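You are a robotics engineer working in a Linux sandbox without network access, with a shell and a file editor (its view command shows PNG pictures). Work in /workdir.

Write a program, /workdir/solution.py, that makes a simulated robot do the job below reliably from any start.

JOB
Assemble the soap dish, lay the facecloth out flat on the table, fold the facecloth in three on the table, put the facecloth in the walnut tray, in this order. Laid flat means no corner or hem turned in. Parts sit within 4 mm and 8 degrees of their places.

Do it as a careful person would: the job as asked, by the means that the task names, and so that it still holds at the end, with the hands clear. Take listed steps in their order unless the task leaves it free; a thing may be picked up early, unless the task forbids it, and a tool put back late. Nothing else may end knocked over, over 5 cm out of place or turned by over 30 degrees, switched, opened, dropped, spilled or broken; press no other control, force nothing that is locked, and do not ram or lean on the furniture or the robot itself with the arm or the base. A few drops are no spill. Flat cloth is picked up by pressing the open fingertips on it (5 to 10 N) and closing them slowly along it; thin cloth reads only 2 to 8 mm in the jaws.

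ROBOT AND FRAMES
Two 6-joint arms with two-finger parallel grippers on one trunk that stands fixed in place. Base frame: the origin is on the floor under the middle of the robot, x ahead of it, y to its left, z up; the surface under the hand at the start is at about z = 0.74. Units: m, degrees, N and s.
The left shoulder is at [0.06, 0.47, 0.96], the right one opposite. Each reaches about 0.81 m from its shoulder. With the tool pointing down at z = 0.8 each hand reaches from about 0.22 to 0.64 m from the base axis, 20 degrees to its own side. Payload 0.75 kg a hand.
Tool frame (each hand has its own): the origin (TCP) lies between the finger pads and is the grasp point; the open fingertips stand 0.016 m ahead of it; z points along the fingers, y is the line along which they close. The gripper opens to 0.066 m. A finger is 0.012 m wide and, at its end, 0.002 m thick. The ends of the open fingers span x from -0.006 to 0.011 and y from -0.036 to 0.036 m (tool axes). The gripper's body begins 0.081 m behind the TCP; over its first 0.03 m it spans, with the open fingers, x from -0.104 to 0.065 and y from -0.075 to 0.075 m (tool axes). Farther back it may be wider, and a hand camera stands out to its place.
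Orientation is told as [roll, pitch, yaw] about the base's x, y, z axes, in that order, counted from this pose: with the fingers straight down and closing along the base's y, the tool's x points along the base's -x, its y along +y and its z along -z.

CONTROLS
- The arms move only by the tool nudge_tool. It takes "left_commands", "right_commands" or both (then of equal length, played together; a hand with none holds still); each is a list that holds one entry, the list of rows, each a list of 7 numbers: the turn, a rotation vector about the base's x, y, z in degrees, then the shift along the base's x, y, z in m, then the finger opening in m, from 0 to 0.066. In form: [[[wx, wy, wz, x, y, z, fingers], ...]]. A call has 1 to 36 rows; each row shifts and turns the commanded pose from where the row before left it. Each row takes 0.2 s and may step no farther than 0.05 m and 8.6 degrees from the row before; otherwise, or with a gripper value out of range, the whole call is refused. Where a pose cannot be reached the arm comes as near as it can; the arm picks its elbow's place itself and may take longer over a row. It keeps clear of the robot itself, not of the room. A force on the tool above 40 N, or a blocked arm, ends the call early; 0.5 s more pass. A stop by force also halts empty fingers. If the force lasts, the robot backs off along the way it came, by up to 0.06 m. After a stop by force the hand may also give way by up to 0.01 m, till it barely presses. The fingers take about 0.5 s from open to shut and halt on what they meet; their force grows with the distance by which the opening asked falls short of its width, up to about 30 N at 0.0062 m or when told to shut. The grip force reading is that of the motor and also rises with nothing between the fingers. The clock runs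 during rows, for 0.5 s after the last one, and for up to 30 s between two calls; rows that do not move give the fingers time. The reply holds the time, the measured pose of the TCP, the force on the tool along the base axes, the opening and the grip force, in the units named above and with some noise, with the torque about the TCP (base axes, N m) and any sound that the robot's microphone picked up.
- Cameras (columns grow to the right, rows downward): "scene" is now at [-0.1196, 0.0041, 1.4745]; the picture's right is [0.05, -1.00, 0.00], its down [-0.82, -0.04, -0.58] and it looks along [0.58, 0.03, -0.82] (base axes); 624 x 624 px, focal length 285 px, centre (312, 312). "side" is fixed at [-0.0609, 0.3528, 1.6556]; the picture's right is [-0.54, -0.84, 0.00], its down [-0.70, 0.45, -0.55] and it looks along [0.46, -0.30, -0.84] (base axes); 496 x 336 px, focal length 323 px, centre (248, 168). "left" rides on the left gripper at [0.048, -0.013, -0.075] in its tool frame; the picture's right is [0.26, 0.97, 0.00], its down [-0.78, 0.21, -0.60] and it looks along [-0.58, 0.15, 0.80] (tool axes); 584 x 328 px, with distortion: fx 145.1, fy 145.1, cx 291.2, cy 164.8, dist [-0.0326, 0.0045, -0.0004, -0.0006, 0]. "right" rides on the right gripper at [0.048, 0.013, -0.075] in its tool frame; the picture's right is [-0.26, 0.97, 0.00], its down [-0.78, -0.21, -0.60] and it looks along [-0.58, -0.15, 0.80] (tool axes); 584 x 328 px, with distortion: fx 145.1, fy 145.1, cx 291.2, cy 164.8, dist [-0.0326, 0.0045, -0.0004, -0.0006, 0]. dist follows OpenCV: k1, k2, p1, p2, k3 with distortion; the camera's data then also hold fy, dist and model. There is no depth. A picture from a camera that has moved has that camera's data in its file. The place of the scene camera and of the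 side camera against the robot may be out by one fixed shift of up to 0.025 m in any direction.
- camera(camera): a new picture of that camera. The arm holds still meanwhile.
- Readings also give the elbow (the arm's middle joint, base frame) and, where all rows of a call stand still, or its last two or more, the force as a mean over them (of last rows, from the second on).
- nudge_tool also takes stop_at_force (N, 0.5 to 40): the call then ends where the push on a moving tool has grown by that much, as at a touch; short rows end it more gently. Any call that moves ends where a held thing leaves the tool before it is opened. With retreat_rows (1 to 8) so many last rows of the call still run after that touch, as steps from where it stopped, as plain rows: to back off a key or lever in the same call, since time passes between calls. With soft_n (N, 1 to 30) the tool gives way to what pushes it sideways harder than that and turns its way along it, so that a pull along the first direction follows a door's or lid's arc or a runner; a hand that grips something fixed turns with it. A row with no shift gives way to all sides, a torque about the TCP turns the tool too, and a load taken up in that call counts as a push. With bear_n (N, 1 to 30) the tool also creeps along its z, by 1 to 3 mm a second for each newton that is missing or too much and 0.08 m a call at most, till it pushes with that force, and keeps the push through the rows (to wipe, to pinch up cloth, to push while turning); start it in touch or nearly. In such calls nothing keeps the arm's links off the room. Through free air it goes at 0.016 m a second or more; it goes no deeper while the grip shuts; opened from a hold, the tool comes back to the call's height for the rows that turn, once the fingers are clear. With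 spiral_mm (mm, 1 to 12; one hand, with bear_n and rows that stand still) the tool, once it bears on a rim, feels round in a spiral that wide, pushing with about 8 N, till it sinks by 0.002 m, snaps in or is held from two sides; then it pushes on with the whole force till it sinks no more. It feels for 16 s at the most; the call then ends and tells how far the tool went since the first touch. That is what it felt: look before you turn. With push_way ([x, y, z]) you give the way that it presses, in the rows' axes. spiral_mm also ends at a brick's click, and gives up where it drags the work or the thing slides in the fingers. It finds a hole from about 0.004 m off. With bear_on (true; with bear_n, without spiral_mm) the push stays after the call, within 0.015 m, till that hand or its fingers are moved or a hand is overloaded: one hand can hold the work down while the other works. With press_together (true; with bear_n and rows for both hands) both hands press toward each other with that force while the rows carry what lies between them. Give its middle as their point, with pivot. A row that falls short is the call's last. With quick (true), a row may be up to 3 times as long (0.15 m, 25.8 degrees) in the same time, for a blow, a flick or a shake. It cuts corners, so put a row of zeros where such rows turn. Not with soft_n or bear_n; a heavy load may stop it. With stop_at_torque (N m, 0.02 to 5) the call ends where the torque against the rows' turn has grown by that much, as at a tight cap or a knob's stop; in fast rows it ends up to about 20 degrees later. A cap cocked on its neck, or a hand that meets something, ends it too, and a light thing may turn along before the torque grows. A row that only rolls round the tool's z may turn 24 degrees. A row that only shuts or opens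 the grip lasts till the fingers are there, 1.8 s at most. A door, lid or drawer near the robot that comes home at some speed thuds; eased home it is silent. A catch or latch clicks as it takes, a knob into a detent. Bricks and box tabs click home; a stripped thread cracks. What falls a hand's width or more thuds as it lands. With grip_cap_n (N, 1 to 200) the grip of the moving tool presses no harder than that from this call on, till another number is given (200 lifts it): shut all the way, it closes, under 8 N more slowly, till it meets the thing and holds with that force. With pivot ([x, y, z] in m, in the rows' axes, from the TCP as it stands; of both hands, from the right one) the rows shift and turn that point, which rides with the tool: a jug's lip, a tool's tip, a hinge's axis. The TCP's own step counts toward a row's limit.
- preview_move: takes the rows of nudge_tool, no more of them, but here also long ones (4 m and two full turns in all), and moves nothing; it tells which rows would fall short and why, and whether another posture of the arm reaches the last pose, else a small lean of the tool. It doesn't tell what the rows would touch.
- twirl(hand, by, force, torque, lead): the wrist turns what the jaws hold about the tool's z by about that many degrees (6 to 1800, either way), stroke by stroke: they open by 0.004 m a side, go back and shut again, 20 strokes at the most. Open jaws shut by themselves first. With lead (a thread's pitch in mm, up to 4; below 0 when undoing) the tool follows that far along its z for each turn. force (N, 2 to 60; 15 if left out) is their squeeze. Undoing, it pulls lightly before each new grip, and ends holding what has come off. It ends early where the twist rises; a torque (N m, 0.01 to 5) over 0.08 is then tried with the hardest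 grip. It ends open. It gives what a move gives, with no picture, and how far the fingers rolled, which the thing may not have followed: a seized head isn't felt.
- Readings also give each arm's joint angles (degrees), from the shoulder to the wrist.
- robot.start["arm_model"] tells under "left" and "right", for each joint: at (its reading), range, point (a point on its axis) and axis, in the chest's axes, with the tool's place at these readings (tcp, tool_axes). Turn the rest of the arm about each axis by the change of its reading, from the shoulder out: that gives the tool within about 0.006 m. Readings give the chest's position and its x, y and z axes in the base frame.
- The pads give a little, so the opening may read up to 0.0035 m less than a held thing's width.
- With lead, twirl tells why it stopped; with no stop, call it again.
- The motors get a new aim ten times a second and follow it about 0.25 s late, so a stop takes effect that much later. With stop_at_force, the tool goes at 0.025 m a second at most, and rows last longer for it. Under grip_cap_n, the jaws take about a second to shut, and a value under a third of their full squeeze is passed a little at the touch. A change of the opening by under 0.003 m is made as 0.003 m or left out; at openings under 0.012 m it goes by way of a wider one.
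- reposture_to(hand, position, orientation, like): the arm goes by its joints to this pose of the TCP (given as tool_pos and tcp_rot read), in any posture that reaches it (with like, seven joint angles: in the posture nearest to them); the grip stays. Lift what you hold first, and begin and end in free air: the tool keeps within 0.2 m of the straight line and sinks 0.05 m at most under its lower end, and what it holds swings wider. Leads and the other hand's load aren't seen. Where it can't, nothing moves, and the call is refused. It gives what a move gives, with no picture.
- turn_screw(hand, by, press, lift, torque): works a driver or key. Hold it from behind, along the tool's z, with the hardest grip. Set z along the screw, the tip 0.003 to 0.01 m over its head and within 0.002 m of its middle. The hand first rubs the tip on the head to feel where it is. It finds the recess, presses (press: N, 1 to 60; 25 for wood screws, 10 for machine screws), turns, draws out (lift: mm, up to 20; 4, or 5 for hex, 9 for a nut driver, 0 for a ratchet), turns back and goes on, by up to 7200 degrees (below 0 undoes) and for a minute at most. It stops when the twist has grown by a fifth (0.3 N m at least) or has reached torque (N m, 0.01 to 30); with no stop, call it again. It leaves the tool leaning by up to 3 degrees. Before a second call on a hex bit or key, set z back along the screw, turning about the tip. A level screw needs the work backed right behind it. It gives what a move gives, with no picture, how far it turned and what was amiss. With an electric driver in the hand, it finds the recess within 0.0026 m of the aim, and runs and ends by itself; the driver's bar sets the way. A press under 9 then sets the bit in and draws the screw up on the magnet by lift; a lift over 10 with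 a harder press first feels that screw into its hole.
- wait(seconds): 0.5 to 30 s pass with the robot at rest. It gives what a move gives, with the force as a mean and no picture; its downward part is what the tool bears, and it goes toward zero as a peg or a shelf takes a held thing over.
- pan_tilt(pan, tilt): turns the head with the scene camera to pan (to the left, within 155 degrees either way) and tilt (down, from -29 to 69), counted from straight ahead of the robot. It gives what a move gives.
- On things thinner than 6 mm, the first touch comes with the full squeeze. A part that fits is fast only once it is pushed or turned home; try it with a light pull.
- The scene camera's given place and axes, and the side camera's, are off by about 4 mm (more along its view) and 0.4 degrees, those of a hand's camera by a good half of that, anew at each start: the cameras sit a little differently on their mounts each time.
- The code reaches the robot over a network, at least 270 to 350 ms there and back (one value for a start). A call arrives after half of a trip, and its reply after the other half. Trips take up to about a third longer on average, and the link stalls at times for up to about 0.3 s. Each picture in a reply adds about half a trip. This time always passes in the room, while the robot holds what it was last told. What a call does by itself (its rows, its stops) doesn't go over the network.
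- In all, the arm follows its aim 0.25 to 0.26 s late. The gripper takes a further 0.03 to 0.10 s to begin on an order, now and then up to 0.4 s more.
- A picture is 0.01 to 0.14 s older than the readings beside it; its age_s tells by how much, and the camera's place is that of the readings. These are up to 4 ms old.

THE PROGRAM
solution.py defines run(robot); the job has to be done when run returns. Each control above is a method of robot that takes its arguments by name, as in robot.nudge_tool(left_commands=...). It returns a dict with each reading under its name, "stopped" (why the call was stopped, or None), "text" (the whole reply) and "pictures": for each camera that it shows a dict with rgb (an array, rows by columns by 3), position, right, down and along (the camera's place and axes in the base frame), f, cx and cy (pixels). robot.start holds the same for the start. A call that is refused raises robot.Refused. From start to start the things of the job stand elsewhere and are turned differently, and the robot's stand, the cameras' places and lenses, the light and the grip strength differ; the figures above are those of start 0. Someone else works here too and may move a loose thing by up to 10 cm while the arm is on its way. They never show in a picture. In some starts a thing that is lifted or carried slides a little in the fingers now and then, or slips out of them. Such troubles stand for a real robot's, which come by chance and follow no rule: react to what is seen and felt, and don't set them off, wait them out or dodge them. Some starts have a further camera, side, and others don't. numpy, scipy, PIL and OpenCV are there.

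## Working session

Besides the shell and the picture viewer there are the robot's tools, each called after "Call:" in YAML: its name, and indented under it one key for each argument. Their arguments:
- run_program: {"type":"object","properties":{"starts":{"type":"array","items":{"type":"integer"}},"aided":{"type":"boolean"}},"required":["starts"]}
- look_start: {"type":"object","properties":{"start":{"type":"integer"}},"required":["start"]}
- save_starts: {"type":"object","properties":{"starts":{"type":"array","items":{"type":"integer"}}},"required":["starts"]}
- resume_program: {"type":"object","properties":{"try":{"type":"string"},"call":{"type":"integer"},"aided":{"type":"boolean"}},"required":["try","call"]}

Start 0 reads:
t: 0.0
left_tool_pos: [0.4006, 0.4161, 1.0737]
left_tcp_rot: [0.1, 0.6, 0.0]
left_force: [-0.2, 0.1, -0.5]
left_wrist_torque: [-0.05, -0.04, 0.01]
left_grip_width: 0.066
left_gripper_force: 0.2
left_joint angles: [9.0, -2.3, 0.0, 90.2, 0.0, 92.8, 9.0]
left_elbow: [0.107, 0.4631, 1.2617]
right_tool_pos: [0.3537, -0.0045, 0.9553]
right_tcp_rot: [-0.7, 0.5, 0.1]
right_force: [0.4, -0.6, 0.3]
right_wrist_torque: [0.0, -0.03, -0.01]
right_grip_width: 0.066
right_gripper_force: 0.1
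right_joint angles: [57.7, 45.0, 0.0, 40.2, 0.1, 95.7, 57.6]
right_elbow: [0.1958, -0.255, 1.1299]
chest position: [-0.0001, -0.0, 0.9601]
chest axes: [[1.0, 0.0004, 0.0], [-0.0004, 1.0, 0.0], [0.0, 0.0, 1.0]]
head pan, tilt: [2.7, 54.8]
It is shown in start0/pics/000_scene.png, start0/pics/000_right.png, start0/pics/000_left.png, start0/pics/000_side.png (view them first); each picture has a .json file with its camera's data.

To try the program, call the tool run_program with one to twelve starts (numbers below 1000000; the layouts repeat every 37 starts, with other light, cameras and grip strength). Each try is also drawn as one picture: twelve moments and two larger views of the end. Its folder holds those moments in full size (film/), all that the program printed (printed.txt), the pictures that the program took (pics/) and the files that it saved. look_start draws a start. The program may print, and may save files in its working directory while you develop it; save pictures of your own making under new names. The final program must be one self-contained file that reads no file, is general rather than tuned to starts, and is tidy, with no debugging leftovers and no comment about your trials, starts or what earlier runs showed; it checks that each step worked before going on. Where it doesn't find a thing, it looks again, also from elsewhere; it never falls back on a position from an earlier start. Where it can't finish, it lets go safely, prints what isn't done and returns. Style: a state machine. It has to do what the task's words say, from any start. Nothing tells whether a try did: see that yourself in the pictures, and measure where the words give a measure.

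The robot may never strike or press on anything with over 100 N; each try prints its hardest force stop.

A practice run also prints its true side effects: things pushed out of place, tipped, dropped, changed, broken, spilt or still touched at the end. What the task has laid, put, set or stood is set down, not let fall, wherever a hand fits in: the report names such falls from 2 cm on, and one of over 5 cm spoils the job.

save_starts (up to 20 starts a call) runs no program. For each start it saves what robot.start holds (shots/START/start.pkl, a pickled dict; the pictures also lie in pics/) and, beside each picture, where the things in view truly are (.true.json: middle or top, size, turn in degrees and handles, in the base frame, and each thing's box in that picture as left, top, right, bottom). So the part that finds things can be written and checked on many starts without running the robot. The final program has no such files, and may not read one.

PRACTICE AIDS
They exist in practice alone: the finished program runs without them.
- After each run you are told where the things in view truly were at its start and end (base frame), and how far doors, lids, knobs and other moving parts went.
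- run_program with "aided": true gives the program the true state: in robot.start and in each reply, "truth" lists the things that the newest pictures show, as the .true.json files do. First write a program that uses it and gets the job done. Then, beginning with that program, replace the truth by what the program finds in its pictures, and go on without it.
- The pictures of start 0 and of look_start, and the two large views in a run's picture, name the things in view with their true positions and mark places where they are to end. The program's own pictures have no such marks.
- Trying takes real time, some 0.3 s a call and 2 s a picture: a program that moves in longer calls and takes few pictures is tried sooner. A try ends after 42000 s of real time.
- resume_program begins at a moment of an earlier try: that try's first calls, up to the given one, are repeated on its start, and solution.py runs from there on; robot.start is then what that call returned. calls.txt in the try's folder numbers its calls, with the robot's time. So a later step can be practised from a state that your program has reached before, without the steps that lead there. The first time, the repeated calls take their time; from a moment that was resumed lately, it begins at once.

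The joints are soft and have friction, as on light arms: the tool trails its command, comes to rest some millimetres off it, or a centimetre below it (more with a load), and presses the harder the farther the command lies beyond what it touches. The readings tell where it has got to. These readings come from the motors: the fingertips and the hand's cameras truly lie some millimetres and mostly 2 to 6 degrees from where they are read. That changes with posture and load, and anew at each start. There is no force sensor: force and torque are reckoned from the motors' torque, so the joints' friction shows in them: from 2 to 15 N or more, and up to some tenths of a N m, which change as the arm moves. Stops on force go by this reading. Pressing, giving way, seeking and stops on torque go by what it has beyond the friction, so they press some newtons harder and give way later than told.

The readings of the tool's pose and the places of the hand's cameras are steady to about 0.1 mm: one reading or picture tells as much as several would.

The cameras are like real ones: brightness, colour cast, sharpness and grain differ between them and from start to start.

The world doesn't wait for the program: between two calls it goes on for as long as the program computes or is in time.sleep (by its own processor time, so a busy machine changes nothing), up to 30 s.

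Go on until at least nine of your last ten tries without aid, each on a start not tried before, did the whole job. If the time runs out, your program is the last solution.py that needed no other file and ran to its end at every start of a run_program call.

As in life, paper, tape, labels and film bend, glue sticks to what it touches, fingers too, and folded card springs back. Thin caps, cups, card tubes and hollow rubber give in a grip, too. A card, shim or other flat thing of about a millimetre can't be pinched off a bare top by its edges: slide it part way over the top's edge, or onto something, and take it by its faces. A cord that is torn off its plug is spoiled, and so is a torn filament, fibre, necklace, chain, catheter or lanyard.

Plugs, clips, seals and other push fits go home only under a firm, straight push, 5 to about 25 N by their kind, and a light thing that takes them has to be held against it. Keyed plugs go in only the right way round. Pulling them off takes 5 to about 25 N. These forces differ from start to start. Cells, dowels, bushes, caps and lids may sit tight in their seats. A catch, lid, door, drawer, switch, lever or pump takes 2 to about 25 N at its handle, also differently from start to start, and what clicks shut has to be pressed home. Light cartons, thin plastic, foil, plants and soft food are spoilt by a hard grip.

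```bash
cd /workdir; ls -laR . | head -50; cat start0/pics/*.json; nproc; free -g; python3 -c "import cv2, scipy, numpy; print(cv2.__version__, scipy.__version__, numpy.__version__)"; python3 --version
```

```text
.:
total 16
drwxr-xr-x  4 agent agent 4096 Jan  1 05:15 .
drwxr-xr-x 22 root  root  4096 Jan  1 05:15 ..
drwxr-xr-x  2 agent agent 4096 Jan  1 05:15 pics
drwxr-xr-x  3 agent agent 4096 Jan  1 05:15 start0

./pics:
total 8
drwxr-xr-x 2 agent agent 4096 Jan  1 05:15 .
drwxr-xr-x 4 agent agent 4096 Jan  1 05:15 ..

./start0:
total 12
drwxr-xr-x 3 agent agent 4096 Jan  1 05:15 .
drwxr-xr-x 4 agent agent 4096 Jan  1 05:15 ..
drwxr-xr-x 2 agent agent 4096 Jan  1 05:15 pics

./start0/pics:
total 1200
drwxr-xr-x 2 agent agent   4096 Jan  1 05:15 .
drwxr-xr-x 3 agent agent   4096 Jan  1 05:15 ..
-rw-r--r-- 1 agent agent    277 Jan  1  1970 000_left.json
-rw-r--r-- 1 agent agent 220024 Jan  1  1970 000_left.png
-rw-r--r-- 1 agent agent    279 Jan  1  1970 000_right.json
-rw-r--r-- 1 agent agent 302475 Jan  1  1970 000_right.png
-rw-r--r-- 1 agent agent    198 Jan  1  1970 000_scene.json
-rw-r--r-- 1 agent agent 440447 Jan  1  1970 000_scene.png
-rw-r--r-- 1 agent agent    199 Jan  1  1970 000_side.json
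-rw-r--r-- 1 agent agent 234840 Jan  1  1970 000_side.png
{"position": [0.3526, 0.403, 1.1497], "right": [-0.2552, 0.9669, 0.0038], "down": [0.7821, 0.2041, 0.5888], "along": [0.5685, 0.1532, -0.8083], "f": 145.1, "cx": 291.2, "cy": 164.8, "fy": 145.1, "dist": [-0.0326, 0.0045, -0.0004, -0.0006, 0], "model": "radial", "age_s": 0.048}{"position": [0.3071, 0.0093, 1.0298], "right": [0.2553, 0.9667, -0.0152], "down": [0.7808, -0.1968, 0.593], "along": [0.5703, -0.1633, -0.8051], "f": 145.1, "cx": 291.2, "cy": 164.8, "fy": 145.1, "dist": [-0.0326, 0.0045, -0.0004, -0.0006, 0], "model": "radial", "age_s": 0.025}{"position": [-0.1196, 0.0041, 1.4745], "right": [0.0481, -0.9988, 0.0], "down": [-0.816, -0.0393, -0.5767], "along": [0.5761, 0.0277, -0.8169], "f": 285.4, "cx": 312.0, "cy": 312.0, "age_s": 0.026}{"position": [-0.0609, 0.3528, 1.6556], "right": [-0.5381, -0.8429, 0.0], "down": [-0.7039, 0.4494, -0.5501], "along": [0.4637, -0.296, -0.8351], "f": 323.1, "cx": 248.0, "cy": 168.0, "age_s": 0.044}2
               total        used        free      shared  buff/cache   available
Mem:               3           0           3           0           0           3
Swap:              0           0           0
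4.12.0 1.16.1 2.3.5
Python 3.13.15
```

View /workdir/start0/pics/000_scene.png

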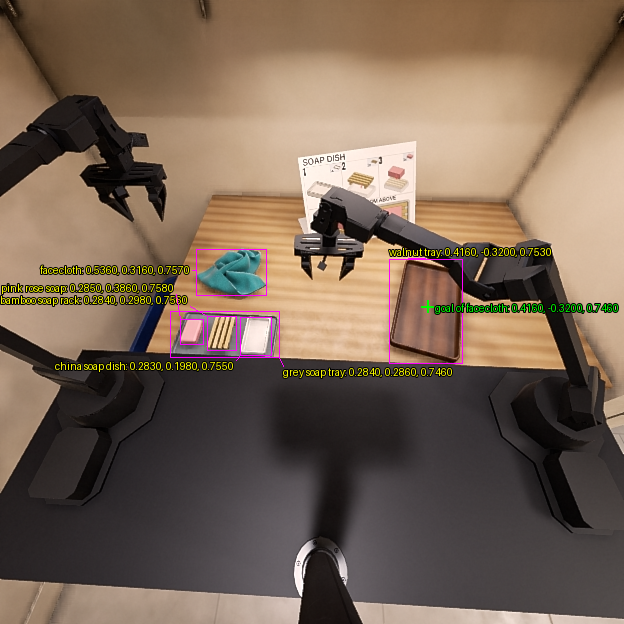

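View /workdir/start0/pics/000_right.png

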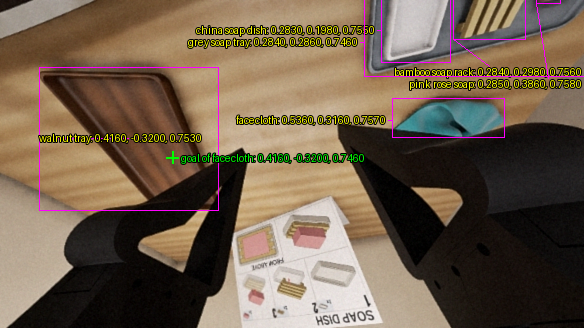

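View /workdir/start0/pics/000_left.png

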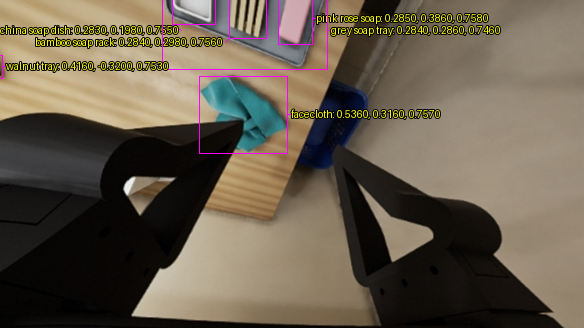

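View /workdir/start0/pics/000_side.png

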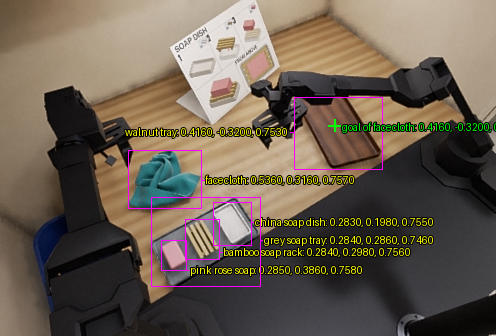

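Call:
save_starts:
  starts: [0,1,2,3,4,5,6,7,8,9,10,11,12,13,14,15,16,17,18,19]

```text
shots/0: start.pkl, pics/000_scene.true.json, pics/000_right.true.json, pics/000_left.true.json, pics/000_side.true.json
shots/1: start.pkl, pics/000_scene.true.json, pics/000_right.true.json, pics/000_left.true.json, pics/000_side.true.json
shots/2: start.pkl, pics/000_scene.true.json, pics/000_right.true.json, pics/000_left.true.json, pics/000_side.true.json
shots/3: start.pkl, pics/000_scene.true.json, pics/000_right.true.json, pics/000_left.true.json, pics/000_side.true.json
shots/4: start.pkl, pics/000_scene.true.json, pics/000_right.true.json, pics/000_left.true.json, pics/000_side.true.json
shots/5: start.pkl, pics/000_scene.true.json, pics/000_right.true.json, pics/000_left.true.json, pics/000_side.true.json
shots/6: start.pkl, pics/000_scene.true.json, pics/000_right.true.json, pics/000_left.true.json, pics/000_side.true.json
shots/7: start.pkl, pics/000_scene.true.json, pics/000_right.true.json, pics/000_left.true.json, pics/000_side.true.json
shots/8: start.pkl, pics/000_scene.true.json, pics/000_right.true.json, pics/000_left.true.json, pics/000_side.true.json
shots/9: start.pkl, pics/000_scene.true.json, pics/000_right.true.json, pics/000_left.true.json, pics/000_side.true.json
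shots/10: start.pkl, pics/000_scene.true.json, pics/000_right.true.json, pics/000_left.true.json, pics/000_side.true.json
shots/11: start.pkl, pics/000_scene.true.json, pics/000_right.true.json, pics/000_left.true.json, pics/000_side.true.json
shots/12: start.pkl, pics/000_scene.true.json, pics/000_right.true.json, pics/000_left.true.json, pics/000_side.true.json
shots/13: start.pkl, pics/000_scene.true.json, pics/000_right.true.json, pics/000_left.true.json, pics/000_side.true.json
shots/14: start.pkl, pics/000_scene.true.json, pics/000_right.true.json, pics/000_left.true.json, pics/000_side.true.json
shots/15: start.pkl, pics/000_scene.true.json, pics/000_right.true.json, pics/000_left.true.json, pics/000_side.true.json
shots/16: start.pkl, pics/000_scene.true.json, pics/000_right.true.json, pics/000_left.true.json, pics/000_side.true.json
shots/17: start.pkl, pics/000_scene.true.json, pics/000_right.true.json, pics/000_left.true.json, pics/000_side.true.json
shots/18: start.pkl, pics/000_scene.true.json, pics/000_right.true.json, pics/000_left.true.json, pics/000_side.true.json
shots/19: start.pkl, pics/000_scene.true.json, pics/000_right.true.json, pics/000_left.true.json, pics/000_side.true.json
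```

```bash
cd /workdir; ls shots/0 shots/0/pics; cat shots/0/pics/000_scene.true.json; echo; python3 -c "
import pickle
s=pickle.load(open('shots/0/start.pkl','rb'))
for k,v in s.items():
    if k=='pictures':
        for c,p in v.items():
            print(c,{a:(b if a!='rgb' else b.shape) for a,b in p.items()})
    else: print(k,v)
"; pip list 2>/dev/null
```

```text
shots/0:
pics
start.pkl

shots/0/pics:
000_left.json
000_left.png
000_left.true.json
000_right.json
000_right.png
000_right.true.json
000_scene.json
000_scene.png
000_scene.true.json
000_side.json
000_side.png
000_side.true.json
{"time_s": 0.0, "things": [{"name": "china soap dish", "centre": [0.283, 0.198, 0.755], "size": [0.118, 0.07, 0.018], "yaw": -1.0, "tilt": 0, "foot_top_z": [0.746, 0.764], "box": [240, 317, 271, 355]}, {"name": "bamboo soap rack", "centre": [0.284, 0.298, 0.756], "size": [0.105, 0.058, 0.021], "yaw": -1.0, "tilt": 0, "foot_top_z": [0.746, 0.767], "box": [207, 316, 236, 350]}, {"name": "pink rose soap", "centre": [0.285, 0.386, 0.758], "size": [0.074, 0.046, 0.024], "yaw": -1.0, "tilt": 0, "foot_top_z": [0.746, 0.77], "box": [180, 319, 203, 344]}, {"name": "facecloth", "centre": [0.536, 0.316, 0.757], "corners": [[0.433, 0.272, 0.759], [0.485, 0.198, 0.743], [0.64, 0.279, 0.753], [0.509, 0.437, 0.751]], "top_z": 0.79, "own_corners": [[0.64, 0.279, 0.753], [0.553, 0.354, 0.742], [0.555, 0.388, 0.756], [0.485, 0.198, 0.743]], "lies_open": 0.35, "box": [196, 249, 266, 295]}, {"name": "table", "top": [0.588, -0.128, 0.74], "size": [1.253, 0.8], "yaw": 90.0}, {"name": "walnut tray", "top": [0.416, -0.32, 0.746], "size": [0.174, 0.334], "yaw": 74.0}, {"name": "grey soap tray", "centre": [0.284, 0.286, 0.746], "size": [0.29, 0.15, 0.013], "yaw": -91.0, "tilt": 0, "foot_top_z": [0.74, 0.753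], "box": [170, 311, 279, 357]}, {"name": "walnut tray", "centre": [0.416, -0.32, 0.753], "size": [0.19, 0.35, 0.026], "yaw": -106.0, "tilt": 0, "foot_top_z": [0.74, 0.766], "box": [389, 259, 462, 363]}]}
stopped None
text t: 0.0
left_tool_pos: [0.4006, 0.4161, 1.0737]
left_tcp_rot: [0.1, 0.6, 0.0]
left_force: [-0.2, 0.1, -0.5]
left_wrist_torque: [-0.05, -0.04, 0.01]
left_grip_width: 0.066
left_gripper_force: 0.2
left_joint angles: [9.0, -2.3, 0.0, 90.2, 0.0, 92.8, 9.0]
left_elbow: [0.107, 0.4631, 1.2617]
right_tool_pos: [0.3537, -0.0045, 0.9553]
right_tcp_rot: [-0.7, 0.5, 0.1]
right_force: [0.4, -0.6, 0.3]
right_wrist_torque: [0.0, -0.03, -0.01]
right_grip_width: 0.066
right_gripper_force: 0.1
right_joint angles: [57.7, 45.0, 0.0, 40.2, 0.1, 95.7, 57.6]
right_elbow: [0.1958, -0.255, 1.1299]
chest position: [-0.0001, -0.0, 0.9601]
chest axes: [[1.0, 0.0004, 0.0], [-0.0004, 1.0, 0.0], [0.0, 0.0, 1.0]]
head pan, tilt: [2.7, 54.8]
t 0.0
left_tool_pos [0.4006, 0.4161, 1.0737]
left_tcp_rot [0.1, 0.6, 0.0]
left_force [-0.2, 0.1, -0.5]
left_wrist_torque [-0.05, -0.04, 0.01]
left_grip_width 0.066
left_gripper_force 0.2
left_joint angles [9.0, -2.3, 0.0, 90.2, 0.0, 92.8, 9.0]
left_elbow [0.107, 0.4631, 1.2617]
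right_tool_pos [0.3537, -0.0045, 0.9553]
right_tcp_rot [-0.7, 0.5, 0.1]
right_force [0.4, -0.6, 0.3]
right_wrist_torque [0.0, -0.03, -0.01]
right_grip_width 0.066
right_gripper_force 0.1
right_joint angles [57.7, 45.0, 0.0, 40.2, 0.1, 95.7, 57.6]
right_elbow [0.1958, -0.255, 1.1299]
chest position [-0.0001, -0.0, 0.9601]
chest axes [[1.0, 0.0004, 0.0], [-0.0004, 1.0, 0.0], [0.0, 0.0, 1.0]]
head pan, tilt [2.7, 54.8]
scene {'position': array([-0.1196,  0.0041,  1.4745]), 'right': array([ 0.0481, -0.9988,  0.    ]), 'down': array([-0.816 , -0.0393, -0.5767]), 'along': array([ 0.5761,  0.0277, -0.8169]), 'f': 285.4, 'cx': 312.0, 'cy': 312.0, 'age_s': 0.026, 'rgb': (624, 624, 3)}
right {'position': array([0.3071, 0.0093, 1.0298]), 'right': array([ 0.2553,  0.9667, -0.0152]), 'down': array([ 0.7808, -0.1968,  0.593 ]), 'along': array([ 0.5703, -0.1633, -0.8051]), 'f': 145.1, 'cx': 291.2, 'cy': 164.8, 'fy': 145.1, 'dist': array([-0.0326,  0.0045, -0.0004, -0.0006,  0.    ]), 'model': 'radial', 'age_s': 0.025, 'rgb': (328, 584, 3)}
left {'position': array([0.3526, 0.403 , 1.1497]), 'right': array([-0.2552,  0.9669,  0.0038]), 'down': array([0.7821, 0.2041, 0.5888]), 'along': array([ 0.5685,  0.1532, -0.8083]), 'f': 145.1, 'cx': 291.2, 'cy': 164.8, 'fy': 145.1, 'dist': array([-0.0326,  0.0045, -0.0004, -0.0006,  0.    ]), 'model': 'radial', 'age_s': 0.048, 'rgb': (328, 584, 3)}
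side {'position': array([-0.0609,  0.3528,  1.6556]), 'right': array([-0.5381, -0.8429,  0.    ]), 'down': array([-0.7039,  0.4494, -0.5501]), 'along': array([ 0.4637, -0.296 , -0.8351]), 'f': 323.1, 'cx': 248.0, 'cy': 168.0, 'age_s': 0.044, 'rgb': (336, 496, 3)}
arm_model {'left': {'at': [9.03, -2.28, 0.0, 90.16, -0.03, 92.78, 8.96], 'range': [[-175.0, 175.0], [-104.0, 70.0], [0.0, 0.0], [2.0, 178.0], [-175.0, 175.0], [-105.0, 126.0], [-175.0, 175.0]], 'point': [[0.06, 0.47, -0.048], [0.06, 0.47, 0.0], [0.06, 0.47, 0.0], [0.107, 0.4625, 0.3021], [0.3044, 0.4312, 0.3095], [0.403, 0.4155, 0.3132], [0.4019, 0.4157, 0.2085]], 'axis': [[0.0, 0.0, -1.0], [0.157, 0.9876, 0.0], [0.0, 0.0, 0.0], [0.157, 0.9876, 0.0], [-0.9869, 0.1569, -0.037], [0.157, 0.9876, 0.0006], [0.0113, -0.0024, 0.9999]], 'slides': [False, False, False, False, False, False, False], 'tcp': [0.4009, 0.4159, 0.1135], 'tool_axes': [[-0.9999, 0.0004, 0.0105], [0.0004, 1.0, 0.0024], [-0.0105, 0.0024, -0.9999]]}, 'right': {'at': [57.72, 45.03, 0.0, 40.18, 0.08, 95.66, 57.6], 'range': [[-175.0, 175.0], [-104.0, 70.0], [0.0, 0.0], [2.0, 178.0], [-175.0, 175.0], [-105.0, 126.0], [-175.0, 175.0]], 'point': [[0.06, -0.47, -0.0481], [0.06, -0.47, 0.0], [0.06, -0.47, 0.0], [0.1958, -0.255, 0.1699], [0.3023, -0.0865, 0.1866], [0.3555, -0.0022, 0.1949], [0.3545, -0.0035, 0.0902]], 'axis': [[0.0, 0.0, 1.0], [-0.8454, 0.5341, 0.0], [0.0, 0.0, 0.0], [-0.8454, 0.5341, 0.0], [0.5322, 0.8425, 0.0835], [-0.8455, 0.534, 0.0013], [-0.0092, -0.0122, -0.9999]], 'slides': [False, False, False, False, False, False, False], 'tcp': [0.3537, -0.0047, -0.0048], 'tool_axes': [[-1.0, -0.0012, 0.0085], [-0.0013, 0.9999, -0.0121], [-0.0084, -0.0122, -0.9999]]}}
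```

Call:
save_starts:
  starts: [20,21,22,23,24,25,26,27,28,29,30,31,32,33,34,35,36,37,38,39]

```text
shots/20: start.pkl, pics/000_scene.true.json, pics/000_right.true.json, pics/000_left.true.json, pics/000_side.true.json
shots/21: start.pkl, pics/000_scene.true.json, pics/000_right.true.json, pics/000_left.true.json, pics/000_side.true.json
shots/22: start.pkl, pics/000_scene.true.json, pics/000_right.true.json, pics/000_left.true.json, pics/000_side.true.json
shots/23: start.pkl, pics/000_scene.true.json, pics/000_right.true.json, pics/000_left.true.json, pics/000_side.true.json
shots/24: start.pkl, pics/000_scene.true.json, pics/000_right.true.json, pics/000_left.true.json, pics/000_side.true.json
shots/25: start.pkl, pics/000_scene.true.json, pics/000_right.true.json, pics/000_left.true.json, pics/000_side.true.json
shots/26: start.pkl, pics/000_scene.true.json, pics/000_right.true.json, pics/000_left.true.json, pics/000_side.true.json
shots/27: start.pkl, pics/000_scene.true.json, pics/000_right.true.json, pics/000_left.true.json, pics/000_side.true.json
shots/28: start.pkl, pics/000_scene.true.json, pics/000_right.true.json, pics/000_left.true.json, pics/000_side.true.json
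shots/29: start.pkl, pics/000_scene.true.json, pics/000_right.true.json, pics/000_left.true.json, pics/000_side.true.json
shots/30: start.pkl, pics/000_scene.true.json, pics/000_right.true.json, pics/000_left.true.json, pics/000_side.true.json
shots/31: start.pkl, pics/000_scene.true.json, pics/000_right.true.json, pics/000_left.true.json, pics/000_side.true.json
shots/32: start.pkl, pics/000_scene.true.json, pics/000_right.true.json, pics/000_left.true.json, pics/000_side.true.json
shots/33: start.pkl, pics/000_scene.true.json, pics/000_right.true.json, pics/000_left.true.json, pics/000_side.true.json
shots/34: start.pkl, pics/000_scene.true.json, pics/000_right.true.json, pics/000_left.true.json, pics/000_side.true.json
shots/35: start.pkl, pics/000_scene.true.json, pics/000_right.true.json, pics/000_left.true.json, pics/000_side.true.json
shots/36: start.pkl, pics/000_scene.true.json, pics/000_right.true.json, pics/000_left.true.json, pics/000_side.true.json
shots/37: start.pkl, pics/000_scene.true.json, pics/000_right.true.json, pics/000_left.true.json, pics/000_side.true.json
shots/38: start.pkl, pics/000_scene.true.json, pics/000_right.true.json, pics/000_left.true.json, pics/000_side.true.json
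shots/39: start.pkl, pics/000_scene.true.json, pics/000_right.true.json, pics/000_left.true.json, pics/000_side.true.json
```

```bash
cd /workdir; mkdir -p dev view; python3 -c "
import pickle, json
import numpy as np
for i in range(40):
    s=pickle.load(open(f'shots/{i}/start.pkl','rb'))
    t=json.load(open(f'shots/{i}/pics/000_scene.true.json'))
    print('---',i, list(s['pictures'].keys()), s['left_tool_pos'], s['right_tool_pos'], s['head pan, tilt'], s['pictures']['scene']['position'], s['pictures']['scene']['f'], s['pictures']['scene']['rgb'].shape, s['chest position'])
    for th in t['things']:
        print('   ',th['name'], th.get('centre',th.get('top')), th.get('size'), th.get('yaw'), th.get('lies_open',''), th.get('top_z',''))
" > dev/summary.txt; head -150 dev/summary.txt
```

```text
--- 0 ['scene', 'right', 'left', 'side'] [0.4006, 0.4161, 1.0737] [0.3537, -0.0045, 0.9553] [2.7, 54.8] [-0.1196  0.0041  1.4745] 285.4 (624, 624, 3) [-0.0001, -0.0, 0.9601]
    china soap dish [0.283, 0.198, 0.755] [0.118, 0.07, 0.018] -1.0  
    bamboo soap rack [0.284, 0.298, 0.756] [0.105, 0.058, 0.021] -1.0  
    pink rose soap [0.285, 0.386, 0.758] [0.074, 0.046, 0.024] -1.0  
    facecloth [0.536, 0.316, 0.757] None None 0.35 0.79
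    table [0.588, -0.128, 0.74] [1.253, 0.8] 90.0  
    walnut tray [0.416, -0.32, 0.746] [0.174, 0.334] 74.0  
    grey soap tray [0.284, 0.286, 0.746] [0.29, 0.15, 0.013] -91.0  
    walnut tray [0.416, -0.32, 0.753] [0.19, 0.35, 0.026] -106.0  
--- 1 ['scene', 'right', 'left', 'side'] [0.417, 0.2516, 1.0157] [0.2855, -0.05, 1.0595] [-0.4, 61.8] [-1.3000e-01 -6.0000e-04  1.4644e+00] 290.0 (624, 624, 3) [-0.0001, -0.0001, 0.9601]
    china soap dish [0.271, 0.165, 0.755] [0.118, 0.07, 0.018] 0.0  
    bamboo soap rack [0.271, 0.265, 0.756] [0.105, 0.058, 0.021] 0.0  
    pink rose soap [0.27, 0.353, 0.758] [0.074, 0.046, 0.024] 0.0  
    facecloth [0.524, 0.217, 0.757] None None 0.35 0.792
    table [0.588, -0.178, 0.74] [1.253, 0.8] 90.0  
    walnut tray [0.386, -0.408, 0.746] [0.174, 0.334] 92.0  
    grey soap tray [0.271, 0.253, 0.746] [0.29, 0.15, 0.013] -90.0  
--- 2 ['scene', 'right', 'left', 'side'] [0.3456, 0.3305, 1.0497] [0.3517, -0.031, 0.9558] [5.3, 61.3] [-0.1297  0.0071  1.4649] 293.7 (624, 624, 3) [0.0, 0.0001, 0.96]
    china soap dish [0.286, 0.238, 0.755] [0.118, 0.07, 0.018] 2.0  
    bamboo soap rack [0.3, 0.353, 0.756] [0.105, 0.058, 0.021] -173.0  
    pink rose soap [0.28, 0.426, 0.758] [0.074, 0.046, 0.024] 2.0  
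    facecloth [0.541, 0.34, 0.758] None None 0.36 0.797
    table [0.588, -0.129, 0.74] [1.253, 0.8] 90.0  
    walnut tray [0.387, -0.327, 0.746] [0.174, 0.334] 83.0  
    grey soap tray [0.283, 0.326, 0.746] [0.29, 0.15, 0.013] -88.0  
    walnut tray [0.387, -0.327, 0.753] [0.19, 0.35, 0.026] -97.0  
--- 3 ['scene', 'right', 'left', 'side'] [0.3112, 0.1698, 1.0559] [0.275, -0.0911, 1.0729] [-8.5, 50.0] [-0.1143 -0.0139  1.482 ] 293.9 (624, 624, 3) [-0.0, 0.0001, 0.9601]
    china soap dish [0.289, 0.099, 0.755] [0.118, 0.07, 0.018] 3.0  
    bamboo soap rack [0.283, 0.199, 0.756] [0.105, 0.058, 0.021] 3.0  
    pink rose soap [0.278, 0.287, 0.758] [0.074, 0.046, 0.024] 3.0  
    facecloth [0.533, 0.24, 0.757] None None 0.38 0.79
    table [0.588, -0.229, 0.74] [1.253, 0.8] 90.0  
    walnut tray [0.397, -0.441, 0.746] [0.174, 0.334] 69.0  
    grey soap tray [0.284, 0.187, 0.746] [0.29, 0.15, 0.013] -87.0  
--- 4 ['scene', 'right', 'left', 'side'] [0.3613, 0.3433, 1.0282] [0.3534, 0.0105, 0.9546] [1.0, 58.1] [-0.1243  0.0015  1.4696] 245.3 (624, 624, 3) [-0.0001, -0.0, 0.9601]
    china soap dish [0.298, 0.232, 0.755] [0.118, 0.07, 0.018] -4.0  
    bamboo soap rack [0.305, 0.331, 0.756] [0.105, 0.058, 0.021] -4.0  
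    pink rose soap [0.311, 0.419, 0.758] [0.074, 0.046, 0.024] -4.0  
    facecloth [0.539, 0.309, 0.757] None None 0.36 0.792
    table [0.588, -0.129, 0.74] [1.253, 0.8] 90.0  
    walnut tray [0.412, -0.357, 0.746] [0.174, 0.334] 89.0  
    grey soap tray [0.304, 0.319, 0.746] [0.29, 0.15, 0.013] -94.0  
    walnut tray [0.412, -0.357, 0.753] [0.19, 0.35, 0.026] -91.0  
--- 5 ['scene', 'right', 'left', 'side'] [0.3466, 0.2351, 1.0627] [0.3934, -0.1424, 0.9782] [-5.4, 59.3] [-0.1265 -0.0076  1.4679] 287.4 (624, 624, 3) [0.0, -0.0001, 0.9601]
    china soap dish [0.304, 0.111, 0.755] [0.118, 0.07, 0.018] 2.0  
    bamboo soap rack [0.3, 0.211, 0.756] [0.105, 0.058, 0.021] 2.0  
    pink rose soap [0.297, 0.299, 0.758] [0.074, 0.046, 0.024] 2.0  
    facecloth [0.521, 0.145, 0.757] None None 0.34 0.789
    table [0.588, -0.229, 0.74] [1.253, 0.8] 90.0  
    walnut tray [0.384, -0.415, 0.746] [0.174, 0.334] 85.0  
    grey soap tray [0.3, 0.199, 0.746] [0.29, 0.15, 0.013] -88.0  
    walnut tray [0.384, -0.415, 0.753] [0.19, 0.35, 0.026] -95.0  
--- 6 ['scene', 'right', 'left', 'side'] [0.3641, 0.2062, 1.0511] [0.3446, -0.0796, 0.9849] [-8.3, 57.1] [-0.1237 -0.0121  1.4711] 251.9 (624, 624, 3) [0.0, -0.0001, 0.9601]
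    china soap dish [0.294, 0.104, 0.755] [0.118, 0.07, 0.018] -7.0  
    bamboo soap rack [0.307, 0.203, 0.756] [0.105, 0.058, 0.021] -7.0  
    pink rose soap [0.296, 0.29, 0.758] [0.074, 0.046, 0.024] 129.0  
    facecloth [0.548, 0.168, 0.758] None None 0.34 0.799
    table [0.588, -0.229, 0.74] [1.253, 0.8] 90.0  
    walnut tray [0.411, -0.438, 0.746] [0.174, 0.334] 76.0  
    grey soap tray [0.305, 0.192, 0.746] [0.29, 0.15, 0.013] -97.0  
    walnut tray [0.411, -0.438, 0.753] [0.19, 0.35, 0.026] -104.0  
--- 7 ['scene', 'right', 'left', 'side'] [0.3435, 0.3083, 1.0224] [0.2878, -0.0395, 1.071] [1.2, 48.6] [-0.1114  0.002   1.4843] 303.2 (624, 624, 3) [-0.0001, -0.0002, 0.9599]
    china soap dish [0.324, 0.19, 0.755] [0.118, 0.07, 0.018] 0.0  
    bamboo soap rack [0.324, 0.29, 0.756] [0.105, 0.058, 0.021] 0.0  
    pink rose soap [0.329, 0.388, 0.758] [0.074, 0.046, 0.024] 10.0  
    facecloth [0.581, 0.227, 0.757] None None 0.37 0.795
    table [0.588, -0.178, 0.74] [1.253, 0.8] 90.0  
    walnut tray [0.409, -0.364, 0.746] [0.174, 0.334] 92.0  
    grey soap tray [0.324, 0.278, 0.746] [0.29, 0.15, 0.013] -90.0  
--- 8 ['scene', 'right', 'left', 'side'] [0.4072, 0.2846, 0.9972] [0.3456, -0.0741, 1.0268] [-2.1, 49.8] [-0.1129 -0.0035  1.4824] 239.8 (624, 624, 3) [-0.0001, 0.0001, 0.9601]
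    china soap dish [0.255, 0.154, 0.755] [0.118, 0.07, 0.018] -5.0  
    bamboo soap rack [0.263, 0.254, 0.756] [0.105, 0.058, 0.021] -5.0  
    pink rose soap [0.27, 0.342, 0.758] [0.074, 0.046, 0.024] -5.0  
    facecloth [0.506, 0.29, 0.757] None None 0.35 0.794
    table [0.538, -0.178, 0.74] [1.253, 0.8] 90.0  
    walnut tray [0.395, -0.378, 0.746] [0.174, 0.334] 88.0  
    grey soap tray [0.262, 0.242, 0.746] [0.29, 0.15, 0.013] -95.0  
    walnut tray [0.395, -0.378, 0.753] [0.19, 0.35, 0.026] -92.0  
--- 9 ['scene', 'right', 'left', 'side'] [0.3915, 0.3243, 1.0512] [0.3536, -0.0006, 0.9546] [2.3, 46.8] [-0.1093  0.0039  1.4874] 296.6 (624, 624, 3) [-0.0001, 0.0, 0.96]
    china soap dish [0.308, 0.2, 0.755] [0.118, 0.07, 0.018] 5.0  
    bamboo soap rack [0.299, 0.299, 0.756] [0.105, 0.058, 0.021] 5.0  
    pink rose soap [0.292, 0.387, 0.758] [0.074, 0.046, 0.024] 5.0  
    facecloth [0.532, 0.285, 0.758] None None 0.35 0.796
    table [0.588, -0.128, 0.74] [1.253, 0.8] 90.0  
    walnut tray [0.382, -0.323, 0.746] [0.174, 0.334] 95.0  
    grey soap tray [0.3, 0.287, 0.746] [0.29, 0.15, 0.013] -85.0  
    walnut tray [0.382, -0.323, 0.753] [0.19, 0.35, 0.026] -85.0  
--- 10 ['scene', 'right', 'left', 'side'] [0.3503, 0.3558, 1.0364] [0.3531, -0.0219, 0.9558] [2.3, 60.5] [-0.1281  0.0031  1.4661] 234.7 (624, 624, 3) [0.0, 0.0001, 0.9601]
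    china soap dish [0.311, 0.252, 0.755] [0.118, 0.07, 0.018] -3.0  
    bamboo soap rack [0.315, 0.352, 0.756] [0.105, 0.058, 0.021] -3.0  
    pink rose soap [0.319, 0.44, 0.758] [0.074, 0.046, 0.024] -3.0  
    facecloth [0.543, 0.315, 0.757] None None 0.34 0.792
    table [0.588, -0.129, 0.74] [1.253, 0.8] 90.0  
    walnut tray [0.439, -0.351, 0.746] [0.174, 0.334] 80.0  
    grey soap tray [0.315, 0.34, 0.746] [0.29, 0.15, 0.013] -93.0  
    walnut tray [0.439, -0.351, 0.753] [0.19, 0.35, 0.026] -100.0  
--- 11 ['scene', 'right', 'left', 'side'] [0.3801, 0.344, 1.0107] [0.3513, -0.0453, 1.0028] [3.1, 55.0] [-0.12    0.0047  1.4741] 248.4 (624, 624, 3) [-0.0, 0.0001, 0.9599]
    china soap dish [0.293, 0.243, 0.755] [0.118, 0.07, 0.018] 2.0  
    bamboo soap rack [0.333, 0.325, 0.754] [0.105, 0.058, 0.021] -2.0  
    pink rose soap [0.285, 0.431, 0.758] [0.074, 0.046, 0.024] 2.0  
    facecloth [0.588, 0.295, 0.757] None None 0.36 0.794
    table [0.588, -0.128, 0.74] [1.253, 0.8] 90.0  
    walnut tray [0.435, -0.373, 0.746] [0.174, 0.334] 83.0  
    grey soap tray [0.289, 0.331, 0.746] [0.29, 0.15, 0.013] -88.0  
    walnut tray [0.435, -0.373, 0.753] [0.19, 0.35, 0.026] -97.0  
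--- 12 ['scene', 'right', 'left', 'side'] [0.3648, 0.3085, 1.0481] [0.29, 0.007, 1.0351] [0.8, 46.6] [-1.0890e-01  1.3000e-03  1.4878e+00] 234.6 (624, 624, 3) [0.0, -0.0001, 0.9599]
    china soap dish [0.285, 0.244, 0.755] [0.118, 0.07, 0.018] -5.0  
    bamboo soap rack [0.294, 0.344, 0.756] [0.105, 0.058, 0.021] -5.0  
    pink rose soap [0.301, 0.432, 0.758] [0.074, 0.046, 0.024] -5.0  
    facecloth [0.553, 0.287, 0.757] None None 0.36 0.791
    table [0.588, -0.129, 0.74] [1.253, 0.8] 90.0  
    walnut tray [0.427, -0.375, 0.746] [0.174, 0.334] 99.0  
    grey soap tray [0.293, 0.332, 0.746] [0.29, 0.15, 0.013] -95.0  
--- 13 ['scene', 'right', 'left', 'side'] [0.3686, 0.1984, 0.9786] [0.3475, -0.0665, 0.9946] [-3.9, 50.8] [-0.1144 -0.0063  1.4808] 294.9 (624, 624, 3) [-0.0002, 0.0001, 0.96]
    china soap dish [0.295, 0.114, 0.755] [0.118, 0.07, 0.018] 5.0  
    bamboo soap rack [0.287, 0.214, 0.756] [0.105, 0.058, 0.021] 5.0  
    pink rose soap [0.279, 0.302, 0.758] [0.074, 0.046, 0.024] 5.0  
    facecloth [0.582, 0.212, 0.757] None None 0.36 0.793
    table [0.588, -0.229, 0.74] [1.253, 0.8] 90.0  
    walnut tray [0.424, -0.421, 0.746] [0.174, 0.334] 89.0  
    grey soap tray [0.287, 0.202, 0.746] [0.29, 0.15, 0.013] -85.0  
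    walnut tray [0.424, -0.421, 0.753] [0.19, 0.35, 0.026] -91.0  
--- 14 ['scene', 'right', 'left', 'side'] [0.3584, 0.2152, 1.0396] [0.2821, -0.0687, 1.0736] [-5.6, 51.9] [-0.116  -0.0089  1.4789] 315.7 (624, 624, 3) [0.0001, -0.0001, 0.9599]
    china soap dish [0.291, 0.114, 0.755] [0.118, 0.07, 0.018] -5.0  
    bamboo soap rack [0.3, 0.214, 0.756] [0.105, 0.058, 0.021] -5.0  
    pink rose soap [0.326, 0.307, 0.758] [0.074, 0.046, 0.024] 7.0  
    facecloth [0.533, 0.204, 0.757] None None 0.34 0.792
    table [0.588, -0.229, 0.74] [1.253, 0.8] 90.0  
    walnut tray [0.42, -0.433, 0.746] [0.174, 0.334] 96.0  
    grey soap tray [0.299, 0.202, 0.746] [0.29, 0.15, 0.013] -95.0  
--- 15 ['scene', 'right', 'left', 'side'] [0.366, 0.322, 0.9876] [0.2882, -0.0362, 1.0473] [-3.1, 53.8] [-0.1183 -0.0048  1.476 ] 244.5 (624, 624, 3) [0.0, -0.0002, 0.96]
    china soap dish [0.313, 0.167, 0.755] [0.118, 0.07, 0.018] -3.0  
    bamboo soap rack [0.318, 0.267, 0.756] [0.105, 0.058, 0.021] -3.0  
    pink rose soap [0.292, 0.364, 0.758] [0.074, 0.046, 0.024] -3.0  
    facecloth [0.504, 0.31, 0.758] None None 0.35 0.793
    table [0.588, -0.178, 0.74] [1.253, 0.8] 90.0  
    walnut tray [0.407, -0.371, 0.746] [0.174, 0.334] 75.0  
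    grey soap tray [0.318, 0.255, 0.746] [0.29, 0.15, 0.013] -93.0  
--- 16 ['scene', 'right', 'left', 'side'] [0.3656, 0.3305, 0.9955] [0.3534, -0.0019, 0.9548] [3.1, 47.7] [-0.1104  0.0052  1.4858] 297.8 (624, 624, 3) [-0.0001, 0.0001, 0.9598]
    china soap dish [0.302, 0.21, 0.755] [0.118, 0.07, 0.018] -2.0  
    bamboo soap rack [0.305, 0.31, 0.756] [0.105, 0.058, 0.021] -2.0  
    pink rose soap [0.308, 0.398, 0.758] [0.074, 0.046, 0.024] -2.0  
    facecloth [0.531, 0.329, 0.757] None None 0.34 0.791
    table [0.588, -0.128, 0.74] [1.253, 0.8] 90.0  
    walnut tray [0.416, -0.363, 0.746] [0.174, 0.334] 97.0  
    grey soap tray [0.305, 0.298, 0.746] [0.29, 0.15, 0.013] -92.0  
    walnut tray [0.416, -0.363, 0.753] [0.19, 0.35, 0.026] -83.0  
--- 17 ['scene', 'right', 'left', 'side'] [0.4084, 0.2537, 0.9933] [0.347, -0.0702, 1.0116] [-2.3, 58.0] [-0.1243 -0.0033  1.4697] 317.0 (624, 624, 3) [0.0002, -0.0, 0.9601]
    china soap dish [0.283, 0.174, 0.755] [0.118, 0.07, 0.018] -7.0  
    bamboo soap rack [0.295, 0.274, 0.756] [0.105, 0.058, 0.021] -7.0  
```

```bash
cd /workdir; python3 -c "
import pickle, json, cv2
import numpy as np
for k in range(4):
    ims=[]
    for i in range(k*10,k*10+10):
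        s=pickle.load(open(f'shots/{i}/start.pkl','rb'))
        im=s['pictures']['scene']['rgb'][120:400,90:540].copy()
        cv2.putText(im,str(i),(5,20),0,0.7,(255,255,0),2)
        ims.append(im)
    ims+= [np.zeros_like(ims[0])]*2
    g=np.vstack([np.hstack(ims[r*3:r*3+3]) for r in range(4)])
    cv2.imwrite(f'view/sheet{k}.png',g[:,:,::-1])
"
```

```text
(no output)
```

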